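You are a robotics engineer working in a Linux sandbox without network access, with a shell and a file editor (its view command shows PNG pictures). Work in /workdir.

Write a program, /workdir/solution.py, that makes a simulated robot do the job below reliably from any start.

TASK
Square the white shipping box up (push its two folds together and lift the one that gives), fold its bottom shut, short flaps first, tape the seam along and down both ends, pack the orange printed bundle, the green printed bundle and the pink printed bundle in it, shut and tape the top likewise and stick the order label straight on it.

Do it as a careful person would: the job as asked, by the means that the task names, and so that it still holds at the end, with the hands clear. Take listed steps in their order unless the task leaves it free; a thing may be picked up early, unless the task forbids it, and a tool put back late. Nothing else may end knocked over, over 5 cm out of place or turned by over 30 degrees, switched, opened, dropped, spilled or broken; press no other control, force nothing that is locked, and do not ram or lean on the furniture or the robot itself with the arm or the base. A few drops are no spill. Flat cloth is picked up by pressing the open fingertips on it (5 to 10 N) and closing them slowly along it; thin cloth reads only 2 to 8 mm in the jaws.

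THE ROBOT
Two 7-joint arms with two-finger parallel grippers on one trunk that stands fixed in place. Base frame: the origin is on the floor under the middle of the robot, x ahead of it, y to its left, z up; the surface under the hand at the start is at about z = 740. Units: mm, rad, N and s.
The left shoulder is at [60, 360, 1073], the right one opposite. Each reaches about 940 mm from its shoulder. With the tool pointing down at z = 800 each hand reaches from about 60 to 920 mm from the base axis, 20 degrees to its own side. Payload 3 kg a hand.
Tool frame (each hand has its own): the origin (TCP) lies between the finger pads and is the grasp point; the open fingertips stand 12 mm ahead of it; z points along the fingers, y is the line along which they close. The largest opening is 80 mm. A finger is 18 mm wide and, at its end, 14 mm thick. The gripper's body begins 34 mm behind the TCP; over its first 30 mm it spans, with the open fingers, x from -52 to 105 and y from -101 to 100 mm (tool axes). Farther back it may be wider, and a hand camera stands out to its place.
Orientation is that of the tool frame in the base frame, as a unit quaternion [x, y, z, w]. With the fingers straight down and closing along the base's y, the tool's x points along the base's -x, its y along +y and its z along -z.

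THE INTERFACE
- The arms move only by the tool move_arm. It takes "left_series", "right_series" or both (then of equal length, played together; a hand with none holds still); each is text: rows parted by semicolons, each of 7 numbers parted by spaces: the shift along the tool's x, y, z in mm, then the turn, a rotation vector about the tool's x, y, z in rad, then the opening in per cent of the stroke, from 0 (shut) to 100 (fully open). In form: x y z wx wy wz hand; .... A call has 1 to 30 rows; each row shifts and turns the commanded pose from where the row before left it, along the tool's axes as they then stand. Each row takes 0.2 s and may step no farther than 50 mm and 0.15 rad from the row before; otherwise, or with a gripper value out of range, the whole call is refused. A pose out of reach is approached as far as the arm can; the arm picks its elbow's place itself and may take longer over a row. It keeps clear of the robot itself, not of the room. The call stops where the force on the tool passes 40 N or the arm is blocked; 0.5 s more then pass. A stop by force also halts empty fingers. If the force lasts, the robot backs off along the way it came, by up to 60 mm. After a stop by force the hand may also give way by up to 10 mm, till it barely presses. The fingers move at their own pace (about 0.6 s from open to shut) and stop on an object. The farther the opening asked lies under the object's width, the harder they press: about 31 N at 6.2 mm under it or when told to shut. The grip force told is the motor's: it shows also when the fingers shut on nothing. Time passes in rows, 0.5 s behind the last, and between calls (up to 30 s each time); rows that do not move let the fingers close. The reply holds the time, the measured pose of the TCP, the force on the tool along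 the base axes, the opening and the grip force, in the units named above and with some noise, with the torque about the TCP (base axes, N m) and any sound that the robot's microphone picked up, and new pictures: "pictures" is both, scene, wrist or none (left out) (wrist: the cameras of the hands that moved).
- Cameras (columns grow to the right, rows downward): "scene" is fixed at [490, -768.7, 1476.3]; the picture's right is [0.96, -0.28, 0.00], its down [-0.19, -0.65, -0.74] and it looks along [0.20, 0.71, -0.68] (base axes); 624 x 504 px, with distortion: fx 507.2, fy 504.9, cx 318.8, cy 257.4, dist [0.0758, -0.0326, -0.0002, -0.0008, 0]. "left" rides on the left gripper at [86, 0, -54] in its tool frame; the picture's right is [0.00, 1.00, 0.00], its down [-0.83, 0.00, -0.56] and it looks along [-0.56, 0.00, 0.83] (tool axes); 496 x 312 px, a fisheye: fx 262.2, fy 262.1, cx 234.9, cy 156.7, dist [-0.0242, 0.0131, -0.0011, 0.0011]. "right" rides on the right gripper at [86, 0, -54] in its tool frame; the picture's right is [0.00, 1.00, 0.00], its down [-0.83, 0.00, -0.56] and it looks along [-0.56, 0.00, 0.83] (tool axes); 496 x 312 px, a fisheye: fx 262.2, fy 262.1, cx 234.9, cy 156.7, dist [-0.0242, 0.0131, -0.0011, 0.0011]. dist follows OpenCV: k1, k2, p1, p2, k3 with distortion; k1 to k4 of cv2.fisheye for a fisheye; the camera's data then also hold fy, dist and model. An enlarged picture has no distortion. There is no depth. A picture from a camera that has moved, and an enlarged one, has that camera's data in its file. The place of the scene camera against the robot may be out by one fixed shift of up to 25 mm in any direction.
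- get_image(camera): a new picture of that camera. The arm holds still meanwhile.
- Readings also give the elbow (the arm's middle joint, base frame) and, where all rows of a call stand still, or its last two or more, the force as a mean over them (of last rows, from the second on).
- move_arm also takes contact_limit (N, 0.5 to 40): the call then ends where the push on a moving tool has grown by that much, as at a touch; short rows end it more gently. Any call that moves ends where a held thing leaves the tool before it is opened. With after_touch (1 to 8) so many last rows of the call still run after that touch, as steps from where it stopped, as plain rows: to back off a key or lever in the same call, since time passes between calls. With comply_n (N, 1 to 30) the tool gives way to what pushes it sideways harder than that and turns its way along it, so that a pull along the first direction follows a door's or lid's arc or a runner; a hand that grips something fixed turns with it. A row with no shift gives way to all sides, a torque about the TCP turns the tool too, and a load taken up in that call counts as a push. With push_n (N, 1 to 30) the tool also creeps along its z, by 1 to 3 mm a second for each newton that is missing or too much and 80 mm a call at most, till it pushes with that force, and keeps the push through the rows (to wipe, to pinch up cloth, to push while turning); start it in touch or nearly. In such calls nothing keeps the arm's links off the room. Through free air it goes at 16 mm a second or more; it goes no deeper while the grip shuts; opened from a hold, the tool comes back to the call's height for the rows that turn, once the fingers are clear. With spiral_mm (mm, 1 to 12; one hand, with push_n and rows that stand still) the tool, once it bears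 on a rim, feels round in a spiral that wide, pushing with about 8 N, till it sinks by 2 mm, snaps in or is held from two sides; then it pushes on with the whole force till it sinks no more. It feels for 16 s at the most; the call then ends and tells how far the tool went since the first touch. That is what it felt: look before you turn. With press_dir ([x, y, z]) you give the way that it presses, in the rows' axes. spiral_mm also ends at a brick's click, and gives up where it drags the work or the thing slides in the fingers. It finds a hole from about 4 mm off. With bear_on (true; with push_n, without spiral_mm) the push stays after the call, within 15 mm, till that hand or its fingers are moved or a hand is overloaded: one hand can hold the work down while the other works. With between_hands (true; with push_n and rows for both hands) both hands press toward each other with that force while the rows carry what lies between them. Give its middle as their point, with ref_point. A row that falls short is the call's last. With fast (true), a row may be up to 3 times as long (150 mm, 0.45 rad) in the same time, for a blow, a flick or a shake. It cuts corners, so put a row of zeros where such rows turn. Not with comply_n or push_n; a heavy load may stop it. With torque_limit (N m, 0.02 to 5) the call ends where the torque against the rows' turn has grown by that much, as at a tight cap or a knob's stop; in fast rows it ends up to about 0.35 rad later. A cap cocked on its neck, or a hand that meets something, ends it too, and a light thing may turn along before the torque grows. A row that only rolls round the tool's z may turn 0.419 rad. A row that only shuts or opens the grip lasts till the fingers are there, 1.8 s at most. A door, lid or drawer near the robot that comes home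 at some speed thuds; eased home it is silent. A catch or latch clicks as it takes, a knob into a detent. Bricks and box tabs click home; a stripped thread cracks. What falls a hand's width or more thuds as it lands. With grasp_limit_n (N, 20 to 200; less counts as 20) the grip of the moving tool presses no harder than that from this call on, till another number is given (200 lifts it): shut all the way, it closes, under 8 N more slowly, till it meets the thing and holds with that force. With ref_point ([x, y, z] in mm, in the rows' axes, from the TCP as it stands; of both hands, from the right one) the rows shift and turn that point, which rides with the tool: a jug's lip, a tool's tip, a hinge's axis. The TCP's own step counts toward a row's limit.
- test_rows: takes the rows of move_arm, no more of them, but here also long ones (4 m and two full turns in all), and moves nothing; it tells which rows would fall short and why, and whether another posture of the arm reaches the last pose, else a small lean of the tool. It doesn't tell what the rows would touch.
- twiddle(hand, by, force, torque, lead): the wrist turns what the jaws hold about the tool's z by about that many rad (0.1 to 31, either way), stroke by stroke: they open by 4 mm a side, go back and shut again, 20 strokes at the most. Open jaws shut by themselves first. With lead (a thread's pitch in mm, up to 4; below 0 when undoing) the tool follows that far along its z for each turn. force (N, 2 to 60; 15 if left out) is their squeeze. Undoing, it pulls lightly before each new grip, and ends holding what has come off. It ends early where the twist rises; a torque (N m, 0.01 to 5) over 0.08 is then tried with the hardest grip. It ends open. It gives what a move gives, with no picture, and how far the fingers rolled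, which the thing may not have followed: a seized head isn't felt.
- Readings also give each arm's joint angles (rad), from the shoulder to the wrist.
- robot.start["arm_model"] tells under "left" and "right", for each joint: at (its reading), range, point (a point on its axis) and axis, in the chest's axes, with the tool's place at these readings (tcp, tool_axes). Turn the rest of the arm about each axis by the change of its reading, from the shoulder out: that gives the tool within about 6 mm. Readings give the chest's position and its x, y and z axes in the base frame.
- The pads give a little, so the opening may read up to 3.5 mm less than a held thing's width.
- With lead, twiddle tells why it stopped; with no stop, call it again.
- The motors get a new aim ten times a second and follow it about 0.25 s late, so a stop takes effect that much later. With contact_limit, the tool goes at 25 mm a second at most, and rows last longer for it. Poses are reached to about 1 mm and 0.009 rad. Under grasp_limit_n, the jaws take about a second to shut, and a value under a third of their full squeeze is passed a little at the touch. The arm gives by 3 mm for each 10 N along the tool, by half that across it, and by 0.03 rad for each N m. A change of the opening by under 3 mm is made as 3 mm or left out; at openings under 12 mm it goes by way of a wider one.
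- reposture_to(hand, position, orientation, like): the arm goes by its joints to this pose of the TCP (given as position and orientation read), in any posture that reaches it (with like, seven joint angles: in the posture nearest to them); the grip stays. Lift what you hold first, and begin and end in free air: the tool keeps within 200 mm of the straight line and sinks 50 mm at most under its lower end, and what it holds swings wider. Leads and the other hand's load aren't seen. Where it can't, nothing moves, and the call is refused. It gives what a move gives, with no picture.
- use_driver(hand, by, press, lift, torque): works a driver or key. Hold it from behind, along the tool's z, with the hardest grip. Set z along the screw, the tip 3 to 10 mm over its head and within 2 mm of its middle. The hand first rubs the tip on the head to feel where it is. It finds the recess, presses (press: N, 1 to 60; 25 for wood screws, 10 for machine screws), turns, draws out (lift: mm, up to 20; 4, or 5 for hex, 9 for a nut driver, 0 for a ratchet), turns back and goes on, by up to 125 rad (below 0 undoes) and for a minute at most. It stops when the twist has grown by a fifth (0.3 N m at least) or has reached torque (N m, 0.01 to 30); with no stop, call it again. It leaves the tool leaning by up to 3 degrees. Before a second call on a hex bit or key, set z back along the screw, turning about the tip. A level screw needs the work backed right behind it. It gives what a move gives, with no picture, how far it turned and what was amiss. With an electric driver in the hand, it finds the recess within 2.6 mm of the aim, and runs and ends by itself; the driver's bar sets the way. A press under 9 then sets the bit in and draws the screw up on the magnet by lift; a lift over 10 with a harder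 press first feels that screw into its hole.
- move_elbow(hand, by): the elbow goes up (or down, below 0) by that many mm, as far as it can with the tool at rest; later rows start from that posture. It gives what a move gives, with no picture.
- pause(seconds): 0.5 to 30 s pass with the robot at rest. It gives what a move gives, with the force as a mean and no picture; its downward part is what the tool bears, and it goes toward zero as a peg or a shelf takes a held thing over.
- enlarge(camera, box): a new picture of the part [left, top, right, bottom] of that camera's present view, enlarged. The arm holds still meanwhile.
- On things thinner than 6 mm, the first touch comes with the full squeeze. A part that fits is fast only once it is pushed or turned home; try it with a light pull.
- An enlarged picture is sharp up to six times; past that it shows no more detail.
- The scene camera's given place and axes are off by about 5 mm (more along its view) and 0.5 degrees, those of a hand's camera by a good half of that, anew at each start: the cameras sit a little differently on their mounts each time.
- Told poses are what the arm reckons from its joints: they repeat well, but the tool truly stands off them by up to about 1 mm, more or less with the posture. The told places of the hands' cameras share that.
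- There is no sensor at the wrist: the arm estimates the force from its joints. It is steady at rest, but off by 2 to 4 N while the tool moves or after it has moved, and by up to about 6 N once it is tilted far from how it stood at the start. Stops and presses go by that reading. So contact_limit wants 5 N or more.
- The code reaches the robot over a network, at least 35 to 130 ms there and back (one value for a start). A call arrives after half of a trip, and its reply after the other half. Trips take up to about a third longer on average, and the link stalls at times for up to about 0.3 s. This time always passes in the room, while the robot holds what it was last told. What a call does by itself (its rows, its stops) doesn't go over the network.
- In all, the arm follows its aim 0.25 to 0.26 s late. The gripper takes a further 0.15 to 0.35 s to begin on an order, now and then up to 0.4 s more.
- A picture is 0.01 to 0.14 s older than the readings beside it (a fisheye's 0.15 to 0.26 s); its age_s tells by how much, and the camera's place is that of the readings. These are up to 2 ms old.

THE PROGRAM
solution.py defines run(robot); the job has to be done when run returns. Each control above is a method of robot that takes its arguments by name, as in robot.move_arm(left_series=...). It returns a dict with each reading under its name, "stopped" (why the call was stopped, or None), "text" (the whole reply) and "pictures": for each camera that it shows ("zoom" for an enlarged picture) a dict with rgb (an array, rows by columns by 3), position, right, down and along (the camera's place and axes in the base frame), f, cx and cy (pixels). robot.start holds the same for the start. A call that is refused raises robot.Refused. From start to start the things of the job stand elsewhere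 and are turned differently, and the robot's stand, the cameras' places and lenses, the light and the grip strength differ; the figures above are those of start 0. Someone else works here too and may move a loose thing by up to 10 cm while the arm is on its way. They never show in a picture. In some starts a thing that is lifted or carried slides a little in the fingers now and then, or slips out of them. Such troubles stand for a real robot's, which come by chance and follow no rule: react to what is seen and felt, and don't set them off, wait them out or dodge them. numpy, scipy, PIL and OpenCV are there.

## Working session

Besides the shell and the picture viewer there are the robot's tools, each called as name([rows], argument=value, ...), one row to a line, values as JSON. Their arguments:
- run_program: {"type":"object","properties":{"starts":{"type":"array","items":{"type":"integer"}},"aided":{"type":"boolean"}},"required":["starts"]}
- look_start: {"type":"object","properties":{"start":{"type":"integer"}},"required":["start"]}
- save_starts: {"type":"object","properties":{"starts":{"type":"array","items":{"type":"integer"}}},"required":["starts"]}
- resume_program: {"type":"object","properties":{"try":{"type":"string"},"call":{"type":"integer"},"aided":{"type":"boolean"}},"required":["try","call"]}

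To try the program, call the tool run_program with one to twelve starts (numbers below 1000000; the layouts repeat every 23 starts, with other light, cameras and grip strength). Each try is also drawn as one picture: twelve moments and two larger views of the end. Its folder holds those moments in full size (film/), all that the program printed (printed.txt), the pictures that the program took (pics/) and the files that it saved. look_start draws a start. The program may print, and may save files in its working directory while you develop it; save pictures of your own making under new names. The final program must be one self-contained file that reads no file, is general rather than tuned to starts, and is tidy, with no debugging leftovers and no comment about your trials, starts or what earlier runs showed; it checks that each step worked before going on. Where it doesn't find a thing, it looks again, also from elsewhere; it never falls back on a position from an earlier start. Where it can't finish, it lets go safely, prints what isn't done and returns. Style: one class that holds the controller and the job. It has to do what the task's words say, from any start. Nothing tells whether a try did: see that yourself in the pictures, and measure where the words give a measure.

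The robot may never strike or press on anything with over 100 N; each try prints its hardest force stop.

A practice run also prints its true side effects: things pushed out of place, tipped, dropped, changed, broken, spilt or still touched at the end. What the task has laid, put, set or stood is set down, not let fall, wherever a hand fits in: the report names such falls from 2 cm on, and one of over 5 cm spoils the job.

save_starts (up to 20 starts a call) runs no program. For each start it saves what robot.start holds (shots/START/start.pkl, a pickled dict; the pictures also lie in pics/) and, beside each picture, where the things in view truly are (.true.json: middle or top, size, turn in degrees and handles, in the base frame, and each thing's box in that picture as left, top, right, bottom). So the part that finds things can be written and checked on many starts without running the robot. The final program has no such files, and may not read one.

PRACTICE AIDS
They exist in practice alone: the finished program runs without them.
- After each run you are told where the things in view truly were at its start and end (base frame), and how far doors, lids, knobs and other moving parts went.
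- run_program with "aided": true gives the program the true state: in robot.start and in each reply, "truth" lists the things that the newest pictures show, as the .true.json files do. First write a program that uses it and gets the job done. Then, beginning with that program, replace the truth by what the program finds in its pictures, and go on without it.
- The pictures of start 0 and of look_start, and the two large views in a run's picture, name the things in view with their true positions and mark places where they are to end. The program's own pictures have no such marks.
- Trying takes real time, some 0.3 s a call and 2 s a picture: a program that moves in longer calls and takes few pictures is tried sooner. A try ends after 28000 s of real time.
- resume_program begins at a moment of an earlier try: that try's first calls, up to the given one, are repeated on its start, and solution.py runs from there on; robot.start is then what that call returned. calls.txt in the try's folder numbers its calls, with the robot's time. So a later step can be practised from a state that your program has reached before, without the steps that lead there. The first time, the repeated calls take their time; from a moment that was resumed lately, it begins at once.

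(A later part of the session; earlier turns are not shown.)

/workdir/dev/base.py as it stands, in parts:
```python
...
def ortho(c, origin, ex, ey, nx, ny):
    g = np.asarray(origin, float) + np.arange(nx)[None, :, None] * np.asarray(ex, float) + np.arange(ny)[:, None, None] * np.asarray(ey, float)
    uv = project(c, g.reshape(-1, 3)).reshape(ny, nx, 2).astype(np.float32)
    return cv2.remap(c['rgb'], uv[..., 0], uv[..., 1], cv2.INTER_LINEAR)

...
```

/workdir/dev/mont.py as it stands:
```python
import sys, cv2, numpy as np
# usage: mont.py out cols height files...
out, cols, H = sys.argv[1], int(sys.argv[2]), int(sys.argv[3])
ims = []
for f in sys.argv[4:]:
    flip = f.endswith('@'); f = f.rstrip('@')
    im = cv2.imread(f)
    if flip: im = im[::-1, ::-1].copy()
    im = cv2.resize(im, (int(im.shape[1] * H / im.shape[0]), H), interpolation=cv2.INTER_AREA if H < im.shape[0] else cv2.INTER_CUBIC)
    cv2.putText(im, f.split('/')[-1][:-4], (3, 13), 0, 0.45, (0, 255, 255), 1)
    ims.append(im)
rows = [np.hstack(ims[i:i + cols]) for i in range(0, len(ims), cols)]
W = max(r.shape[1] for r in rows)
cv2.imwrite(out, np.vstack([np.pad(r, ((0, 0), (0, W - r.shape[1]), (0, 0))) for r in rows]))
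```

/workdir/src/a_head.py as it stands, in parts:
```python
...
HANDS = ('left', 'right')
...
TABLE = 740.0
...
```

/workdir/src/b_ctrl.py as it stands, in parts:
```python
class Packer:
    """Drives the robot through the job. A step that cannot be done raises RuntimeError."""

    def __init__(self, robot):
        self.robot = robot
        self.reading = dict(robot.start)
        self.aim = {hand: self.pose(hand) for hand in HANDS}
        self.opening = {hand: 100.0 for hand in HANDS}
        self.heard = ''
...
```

View /workdir/runs/060_start0/film.png

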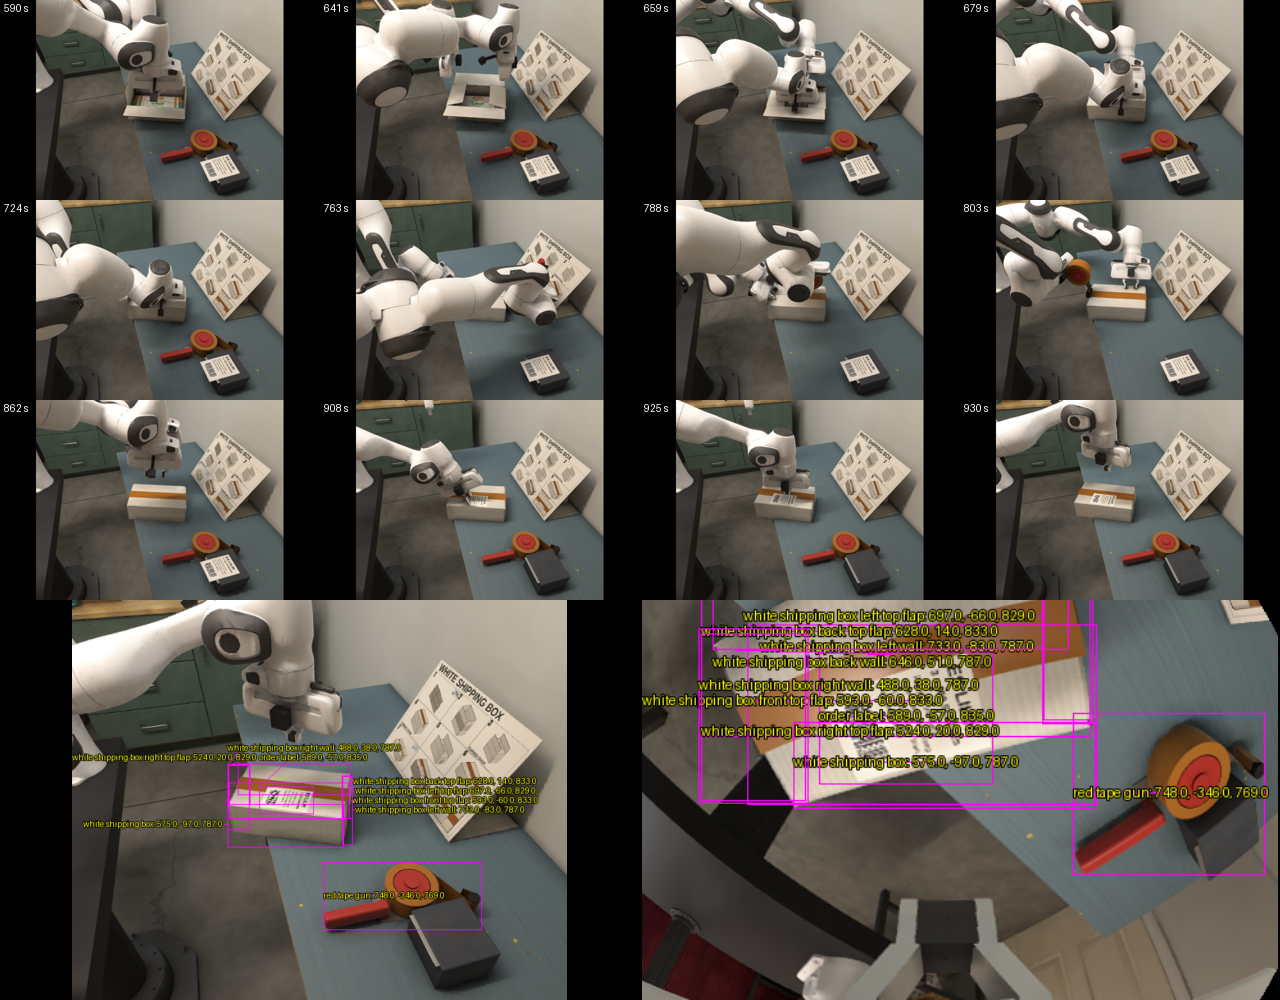

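```bash
cd /workdir; ls shots/0 shots/0/pics; python3 dev/mont.py pics/m.png 5 315 $(for i in $(seq 0 19); do ls shots/$i/pics/*scene.png; done); cat dev/pk.py; sed -n 130,162p dev/base.py
```

```text
shots/0:
pics
start.pkl

shots/0/pics:
000_left.json
000_left.png
000_left.true.json
000_right.json
000_right.png
000_right.true.json
000_scene.json
000_scene.png
000_scene.true.json
import sys, pickle, cv2, numpy as np, glob
# usage: pk.py out cols pkl...
ims=[]
for f in sys.argv[3:]:
    f,*hs=f.split(':')
    for g in sorted(glob.glob(f)):
        d=pickle.load(open(g,'rb'))
        for h,c in d['pictures'].items():
            if hs and h not in hs: continue
            im=np.ascontiguousarray(c['rgb'][:,:,::-1]); cv2.putText(im,g.split('/')[-2][:3]+' '+g.split('/')[-1][:-4]+' '+h,(3,13),0,0.45,(0,255,255),1); ims.append(im)
k=int(sys.argv[2]); ims+=[np.zeros_like(ims[0])]*(-len(ims)%k)
cv2.imwrite(sys.argv[1],np.vstack([np.hstack(ims[i:i+k]) for i in range(0,len(ims),k)]))
        if n == 'white shipping box': o.insert(0, 'BOX%s y%.0f t%.0f' % ([int(v) for v in t['centre']], t['yaw'], t['tilt']))
        elif 'now' in t: o.append(''.join(w[0] for w in n.split()[3:]).replace('bw', 'Bw') + '=%.0f' % t['now'])
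    return ' '.join(sorted(o))

def snap(b, tag, cam='scene'):
    b.n += 1
    b.pic(cam, 's%02d_%s' % (b.n, tag))
    b.show(tag)
    if 'truth' in b.rep: print('     ', brief(b.rep['truth']))

def rays(c, uv):
    uv = np.atleast_2d(np.asarray(uv, float))
    K = np.array([[c['f'], 0, c['cx']], [0, c.get('fy', c['f']), c['cy']], [0, 0, 1]])
    m = c.get('model')
    if m == 'fisheye': n = cv2.fisheye.undistortPoints(uv[:, None], K, np.asarray(c['dist'], float))[:, 0]
    else: n = cv2.undistortPoints(uv[:, None], K, np.asarray(c['dist'], float) if m else None)[:, 0]
    d = n[:, :1] * c['right'] + n[:, 1:] * c['down'] + c['along']
    return d / np.linalg.norm(d, axis=1, keepdims=True)

def on_plane(c, uv, z):
    d = rays(c, uv)
    return c['position'] + d * ((z - c['position'][2]) / d[:, 2:])

def triangulate(obs):
    A = np.zeros((3, 3)); v = np.zeros(3)
    for c, uv in obs:
        d = rays(c, uv)[0]; M = np.eye(3) - np.outer(d, d); A += M; v += M @ c['position']
    return np.linalg.solve(A, v)

def ortho(c, origin, ex, ey, nx, ny):
    g = np.asarray(origin, float) + np.arange(nx)[None, :, None] * np.asarray(ex, float) + np.arange(ny)[:, None, None] * np.asarray(ey, float)
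    uv = project(c, g.reshape(-1, 3)).reshape(ny, nx, 2).astype(np.float32)
    return cv2.remap(c['rgb'], uv[..., 0], uv[..., 1], cv2.INTER_LINEAR)
```

View /workdir/pics/m.png

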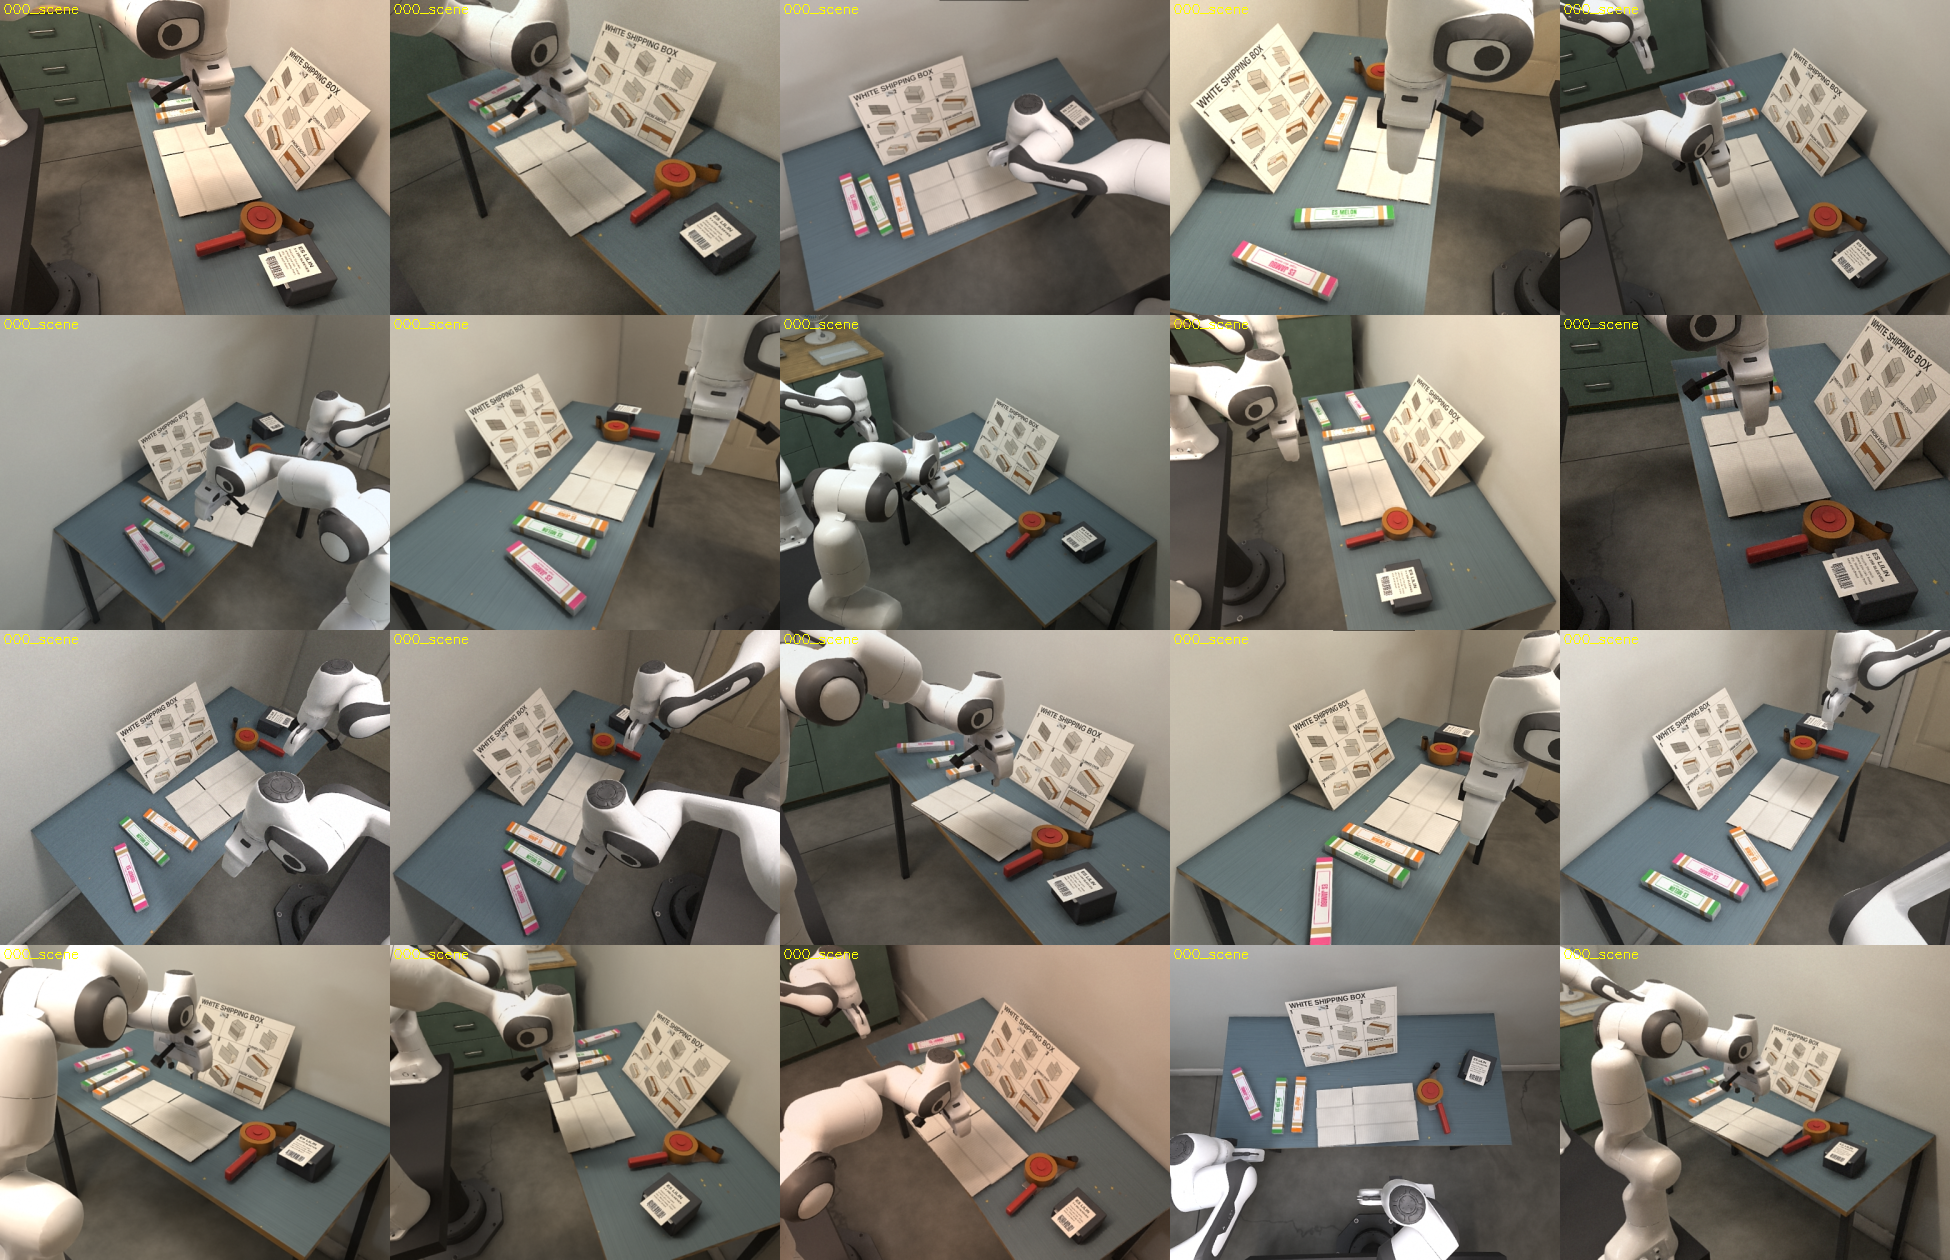

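```bash
cd /workdir; ls runs/*/v*.pkl | tr '\n' ' '; python3 dev/pk.py pics/m.png 4 'runs/050_start0/v*.pkl'
```

```text
runs/048_start0/v01_survey.pkl runs/048_start0/v02_flat.pkl runs/048_start0/v03_flat.pkl runs/049_start0/v01_survey.pkl runs/049_start0/v02_flat.pkl runs/049_start0/v03_flat.pkl runs/049_start0/v07_sleeve.pkl runs/049_start0/v11_upturned.pkl runs/050_start0/v01_survey.pkl runs/050_start0/v02_flat.pkl runs/050_start0/v03_flat.pkl runs/050_start0/v07_sleeve.pkl runs/050_start0/v11_upturned.pkl runs/050_start0/v15_upturned.pkl runs/050_start0/v17_upturned.pkl runs/050_start0/v19_upturned.pkl runs/050_start0/v24_gun.pkl runs/050_start0/v25_heldgun.pkl runs/051_start0/v24_gun.pkl runs/051_start0/v25_heldgun.pkl runs/052_start0/v24_gun.pkl runs/052_start0/v25_heldgun.pkl runs/053_start0/v24_gun.pkl runs/053_start0/v25_heldgun.pkl runs/053_start0/v26_x.pkl runs/054_start0/v24_gun.pkl runs/054_start0/v25_heldgun.pkl runs/054_start0/v26_shut_bottom.pkl runs/054_start0/v27_upright.pkl runs/055_start0/v27_upright.pkl runs/055_start0/v28_bundle_orange.pkl runs/056_start0/v28_bundle_orange.pkl runs/057_start0/v28_bundle_orange.pkl runs/057_start0/v29_held_orange.pkl runs/057_start0/v30_inbox.pkl runs/057_start0/v31_bundle_green.pkl runs/057_start0/v32_held_green.pkl runs/057_start0/v33_inbox.pkl runs/057_start0/v34_bundle_pink.pkl runs/057_start0/v35_held_pink.pkl runs/057_start0/v36_inbox.pkl runs/058_start0/v37_upright.pkl runs/058_start0/v46_gun.pkl runs/058_start0/v47_heldgun.pkl runs/059_start0/v37_upright.pkl runs/060_start0/v37_upright.pkl runs/060_start0/v46_gun.pkl runs/060_start0/v47_heldgun.pkl runs/060_start0/v53_shut_top.pkl runs/060_start0/v54_feeder.pkl runs/060_start0/v56_heldlabel.pkl 
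```

View /workdir/pics/m.png

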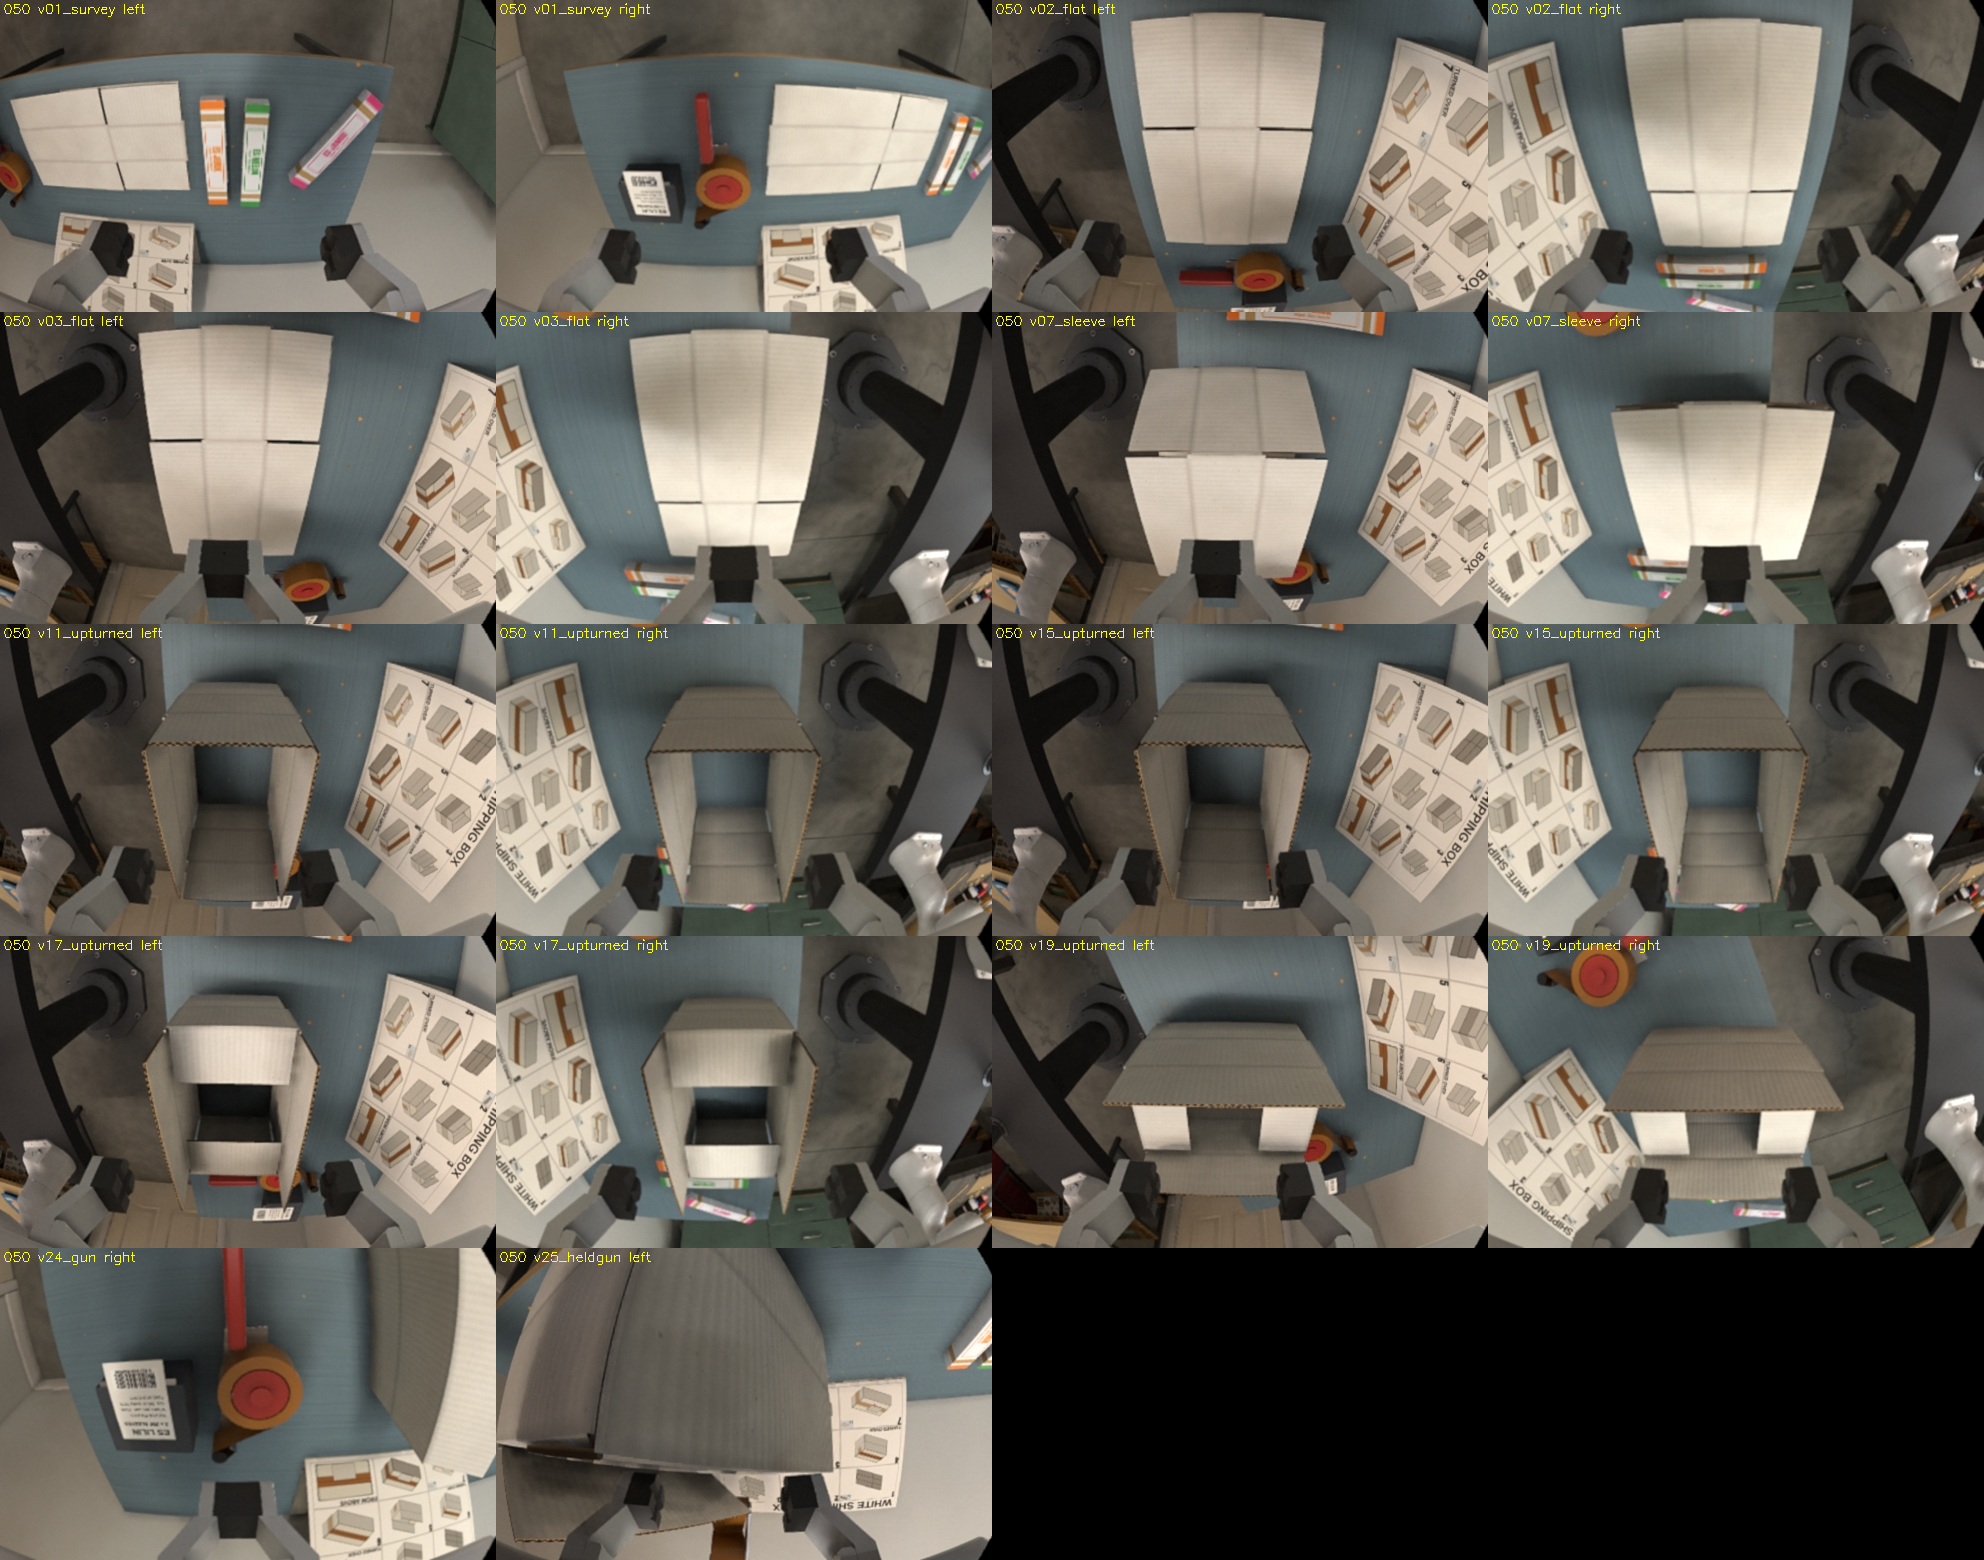

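```bash
cd /workdir; sed -n 110,128p dev/base.py | head -0; grep -n "def project" -A16 dev/base.py; cat > dev/c1.py <<'E'
import pickle, json, numpy as np, cv2, sys
sys.path.insert(0,'dev')
from base import project, ortho
np.set_printoptions(precision=2, suppress=True, linewidth=200)
for i in range(20):
    s=pickle.load(open(f'shots/{i}/start.pkl','rb'))
    T={}
    for cam in ('scene','left','right'):
        j=json.load(open(f'shots/{i}/pics/000_{cam}.true.json'))
        for t in (j if isinstance(j,list) else j['things']): T[t['name']]=t
    b=T['white shipping box']['centre']
    o=[]
    for h in ('left','right'):
        c=s['pictures'][h]
        def col(p,r=20):
            im=ortho(c,np.array(p)-[r,r,0],[2,0,0],[0,2,0],r,r).reshape(-1,3); return np.median(im,0)
        sg=1 if h=='left' else -1
        box=col([b[0],b[1]+sg*120,748]); flo=col([450,sg*300,740]); tab=col([b[0]-100,b[1]+sg*700,740]) 
        im=ortho(c,[600,sg*400-250,740],[4,0,0],[0,4,0],80,125).reshape(-1,3); tab=np.median(im,0)
        f=lambda v: '%3d %+.2f %+.2f'%(v[1],np.log((v[0]+1)/(v[2]+1)),np.log((v[1]+1)/np.sqrt((v[0]+1)*(v[2]+1))))
        o.append('box '+f(box)+' tab '+f(tab)+' flo '+f(flo))
    print('%2d'%i,' | '.join(o))
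print({k:v for k,v in c.items() if k!='rgb'})
E
python3 dev/c1.py
```

```text
105:def project(c, P):
106-    P = np.atleast_2d(np.asarray(P, float)) - c['position']
107-    x, y, z = P @ c['right'], P @ c['down'], P @ c['along']
108-    m = c.get('model'); k = c.get('dist')
109-    if m == 'fisheye':
110-        r = np.hypot(x, y) + 1e-12; t = np.arctan2(r, z)
111-        d = t * (1 + k[0] * t**2 + k[1] * t**4 + k[2] * t**6 + k[3] * t**8) / r
112-        u, v = x * d, y * d
113-    else:
114-        u, v = x / z, y / z
115-        if m:
116-            r2 = u * u + v * v; g = 1 + k[0] * r2 + k[1] * r2**2 + k[4] * r2**3
117-            u, v = u * g + 2 * k[2] * u * v + k[3] * (r2 + 2 * u * u), v * g + k[2] * (r2 + 2 * v * v) + 2 * k[3] * u * v
118-    return np.column_stack([c['f'] * u + c['cx'], c.get('fy', c['f']) * v + c['cy']])
119-
120-def zoom(b, h, name, P, half):
121-    c = b.r.start['pictures']['scene'] if h == 'scene' and 'scene' in b.r.start.get('pictures', {}) else b.pic(h)
 0 box 173 +0.17 +0.01 tab  93 -0.12 +0.05 flo   0 +0.00 +0.00 | box 213 +0.15 +0.02 tab  88 -0.05 +0.02 flo   0 +0.00 +0.00
 1 box 195 +0.20 -0.01 tab  87 -0.06 +0.03 flo   0 +0.00 +0.00 | box 137 +0.25 +0.02 tab  88 -0.01 +0.03 flo   0 +0.00 +0.00
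 2 box 185 +0.08 -0.01 tab 108 -0.24 +0.03 flo  40 +0.15 +0.05 | box 157 +0.17 -0.01 tab  80 -0.03 +0.01 flo   0 +0.00 +0.00
 3 box 244 +0.15 +0.03 tab 131 -0.03 +0.07 flo   0 +0.00 +0.00 | box 246 +0.18 +0.06 tab 104 +0.16 +0.03 flo   0 +0.00 +0.00
 4 box 213 +0.20 +0.01 tab 113 -0.05 +0.05 flo  82 +0.27 +0.01 | box 137 +0.14 +0.01 tab  77 -0.07 +0.06 flo  59 +0.27 +0.03
 5 box 207 +0.18 +0.01 tab  98 -0.13 +0.05 flo   0 +0.00 +0.00 | box 187 +0.09 +0.02 tab  97 -0.15 +0.06 flo  75 +0.11 +0.03
 6 box 255 +0.01 +0.00 tab 147 -0.08 +0.02 flo 116 +0.23 +0.00 | box 254 +0.00 +0.00 tab 134 +0.02 +0.03 flo 103 +0.25 +0.02Traceback (most recent call last):
  File "/workdir/dev/c1.py", line 11, in <module>
    b=T['white shipping box']['centre']
      ~^^^^^^^^^^^^^^^^^^^^^^
KeyError: 'white shipping box'
```

```bash
cd /workdir; cat > src/aa_vision.py <<'E'
def project(picture, points):
    """The pixels at which a hand's fisheye sees points."""
    x, y, z = ((points - picture['position']) @ np.array(picture[axis], float) for axis in ('right', 'down', 'along'))
    radius = np.hypot(x, y) + 1e-9
    angle = np.arctan2(radius, z)
    scale = angle * np.polyval([*picture['dist'][3::-1], 1.0], angle * angle) / radius
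    return picture['f'] * x * scale + picture['cx'], picture['fy'] * y * scale + picture['cy']


def sample(picture, tone, points):
    """A tone of a picture at points (rows, columns, 3); NaN where they are out of view."""
    columns, rows = project(picture, points)
    return cv2.remap(picture['tones'][tone], columns.astype(np.float32), rows.astype(np.float32), cv2.INTER_LINEAR,
                     borderMode=cv2.BORDER_CONSTANT, borderValue=np.nan)


def add_tones(picture):
    red, green, blue = np.log(cv2.GaussianBlur(picture['rgb'].astype(np.float32), (0, 0), 0.7) + 8.0).transpose(2, 0, 1)
    picture['tones'] = {'blue': blue - red}
    return picture


def table_edge(pictures):
    """The table's near edge as (x at y = 0, slope)."""
    across = np.linspace(-600.0, 600.0, 121)
    guesses = np.array([(x, slope) for x in np.arange(440.0, 700.0, 2.0) for slope in np.arange(-0.3, 0.3, 0.005)])
    points = np.stack(np.broadcast_arrays(guesses[:, :1] + guesses[:, 1:] * across, across, TABLE), -1)
    score = sum(np.nansum(np.clip(sample(picture, 'blue', points + 5 * X) - sample(picture, 'blue', points - 5 * X), -0.3, 0.3), 1)
                for picture in pictures)
    return guesses[np.argmax(score)]


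E
python3 - <<'E'
s=open('/workdir/src/a_head.py').read()
i=s.index('class Packer')
open('/workdir/src/a_head.py','w').write(s[:i])
b=open('/workdir/src/b_ctrl.py').read()
open('/workdir/src/b_ctrl.py','w').write(s[i:]+b)
E
git -C /workdir status 2>/dev/null | head -1; mv src/aa_vision.py src/b_vision.py; mv src/b_ctrl.py src/c_ctrl.py; mv src/d_job.py src/e_job.py
cat > dev/lib.py <<'E'
import glob, pickle, json, time, sys
src=''.join(open(f).read() for f in sorted(glob.glob('/workdir/src/[a-x]_*.py')))
exec(compile(src,'src','exec'))
np.set_printoptions(precision=2, suppress=True, linewidth=200)
def shot(i):
    s=pickle.load(open(f'/workdir/shots/{i}/start.pkl','rb')); T={}
    for cam in ('scene','left','right'):
        j=json.load(open(f'/workdir/shots/{i}/pics/000_{cam}.true.json'))
        for t in (j if isinstance(j,list) else j['things']): T[t['name']]=t
    return s,T
E
cat > dev/t2.py <<'E'
from lib import *
for i in range(20):
    s,T=shot(i); t=time.time()
    e=table_edge([add_tones(s['pictures'][h]) for h in HANDS])
    print(i,e,'%.1fs'%(time.time()-t), [ (k,v['centre'],v['yaw']) for k,v in T.items() if 'leaf' in k or 'sheet' in k or 'front wall' in k or 'card' in k or 'table' in k])
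print(T.keys())
E
cd dev; python3 t2.py
```

```text
0 [528.  -0.] 0.7s []
1 [528.     0.01] 0.6s []
2 [530.   0.] 0.6s []
3 [528.   0.] 0.6s []
4 [528.  -0.] 0.6s []
5 [578.   0.] 0.5s []
6 [576.  -0.] 0.6s []
7 [572.   0.] 0.5s []
8 [526.     0.01] 0.5s []
9 [528.  -0.] 0.5s []
10 [532.   0.] 0.7s []
11 [534.    -0.01] 0.6s []
12 [578.  -0.] 0.6s []
13 [530.  -0.] 0.6s []
14 [576.     0.01] 0.7s []
15 [528.   0.] 0.7s []
16 [576.   0.] 0.6s []
17 [578.     0.01] 0.7s []
18 [580.   0.] 0.5s []
19 [580.    -0.01] 0.5s []
dict_keys(['white shipping box', 'orange printed bundle', 'white shipping box inside', 'green printed bundle', 'pink printed bundle', 'order label', 'white shipping box back bottom flap', 'white shipping box right bottom flap', 'white shipping box back wall', 'white shipping box right wall', 'white shipping box front bottom flap', 'white shipping box back top flap', 'white shipping box left bottom flap', 'white shipping box left wall', 'red tape gun', 'white shipping box left top flap'])Traceback (most recent call last):
  File "<stdin>", line 2, in <module>
ValueError: substring not found
```

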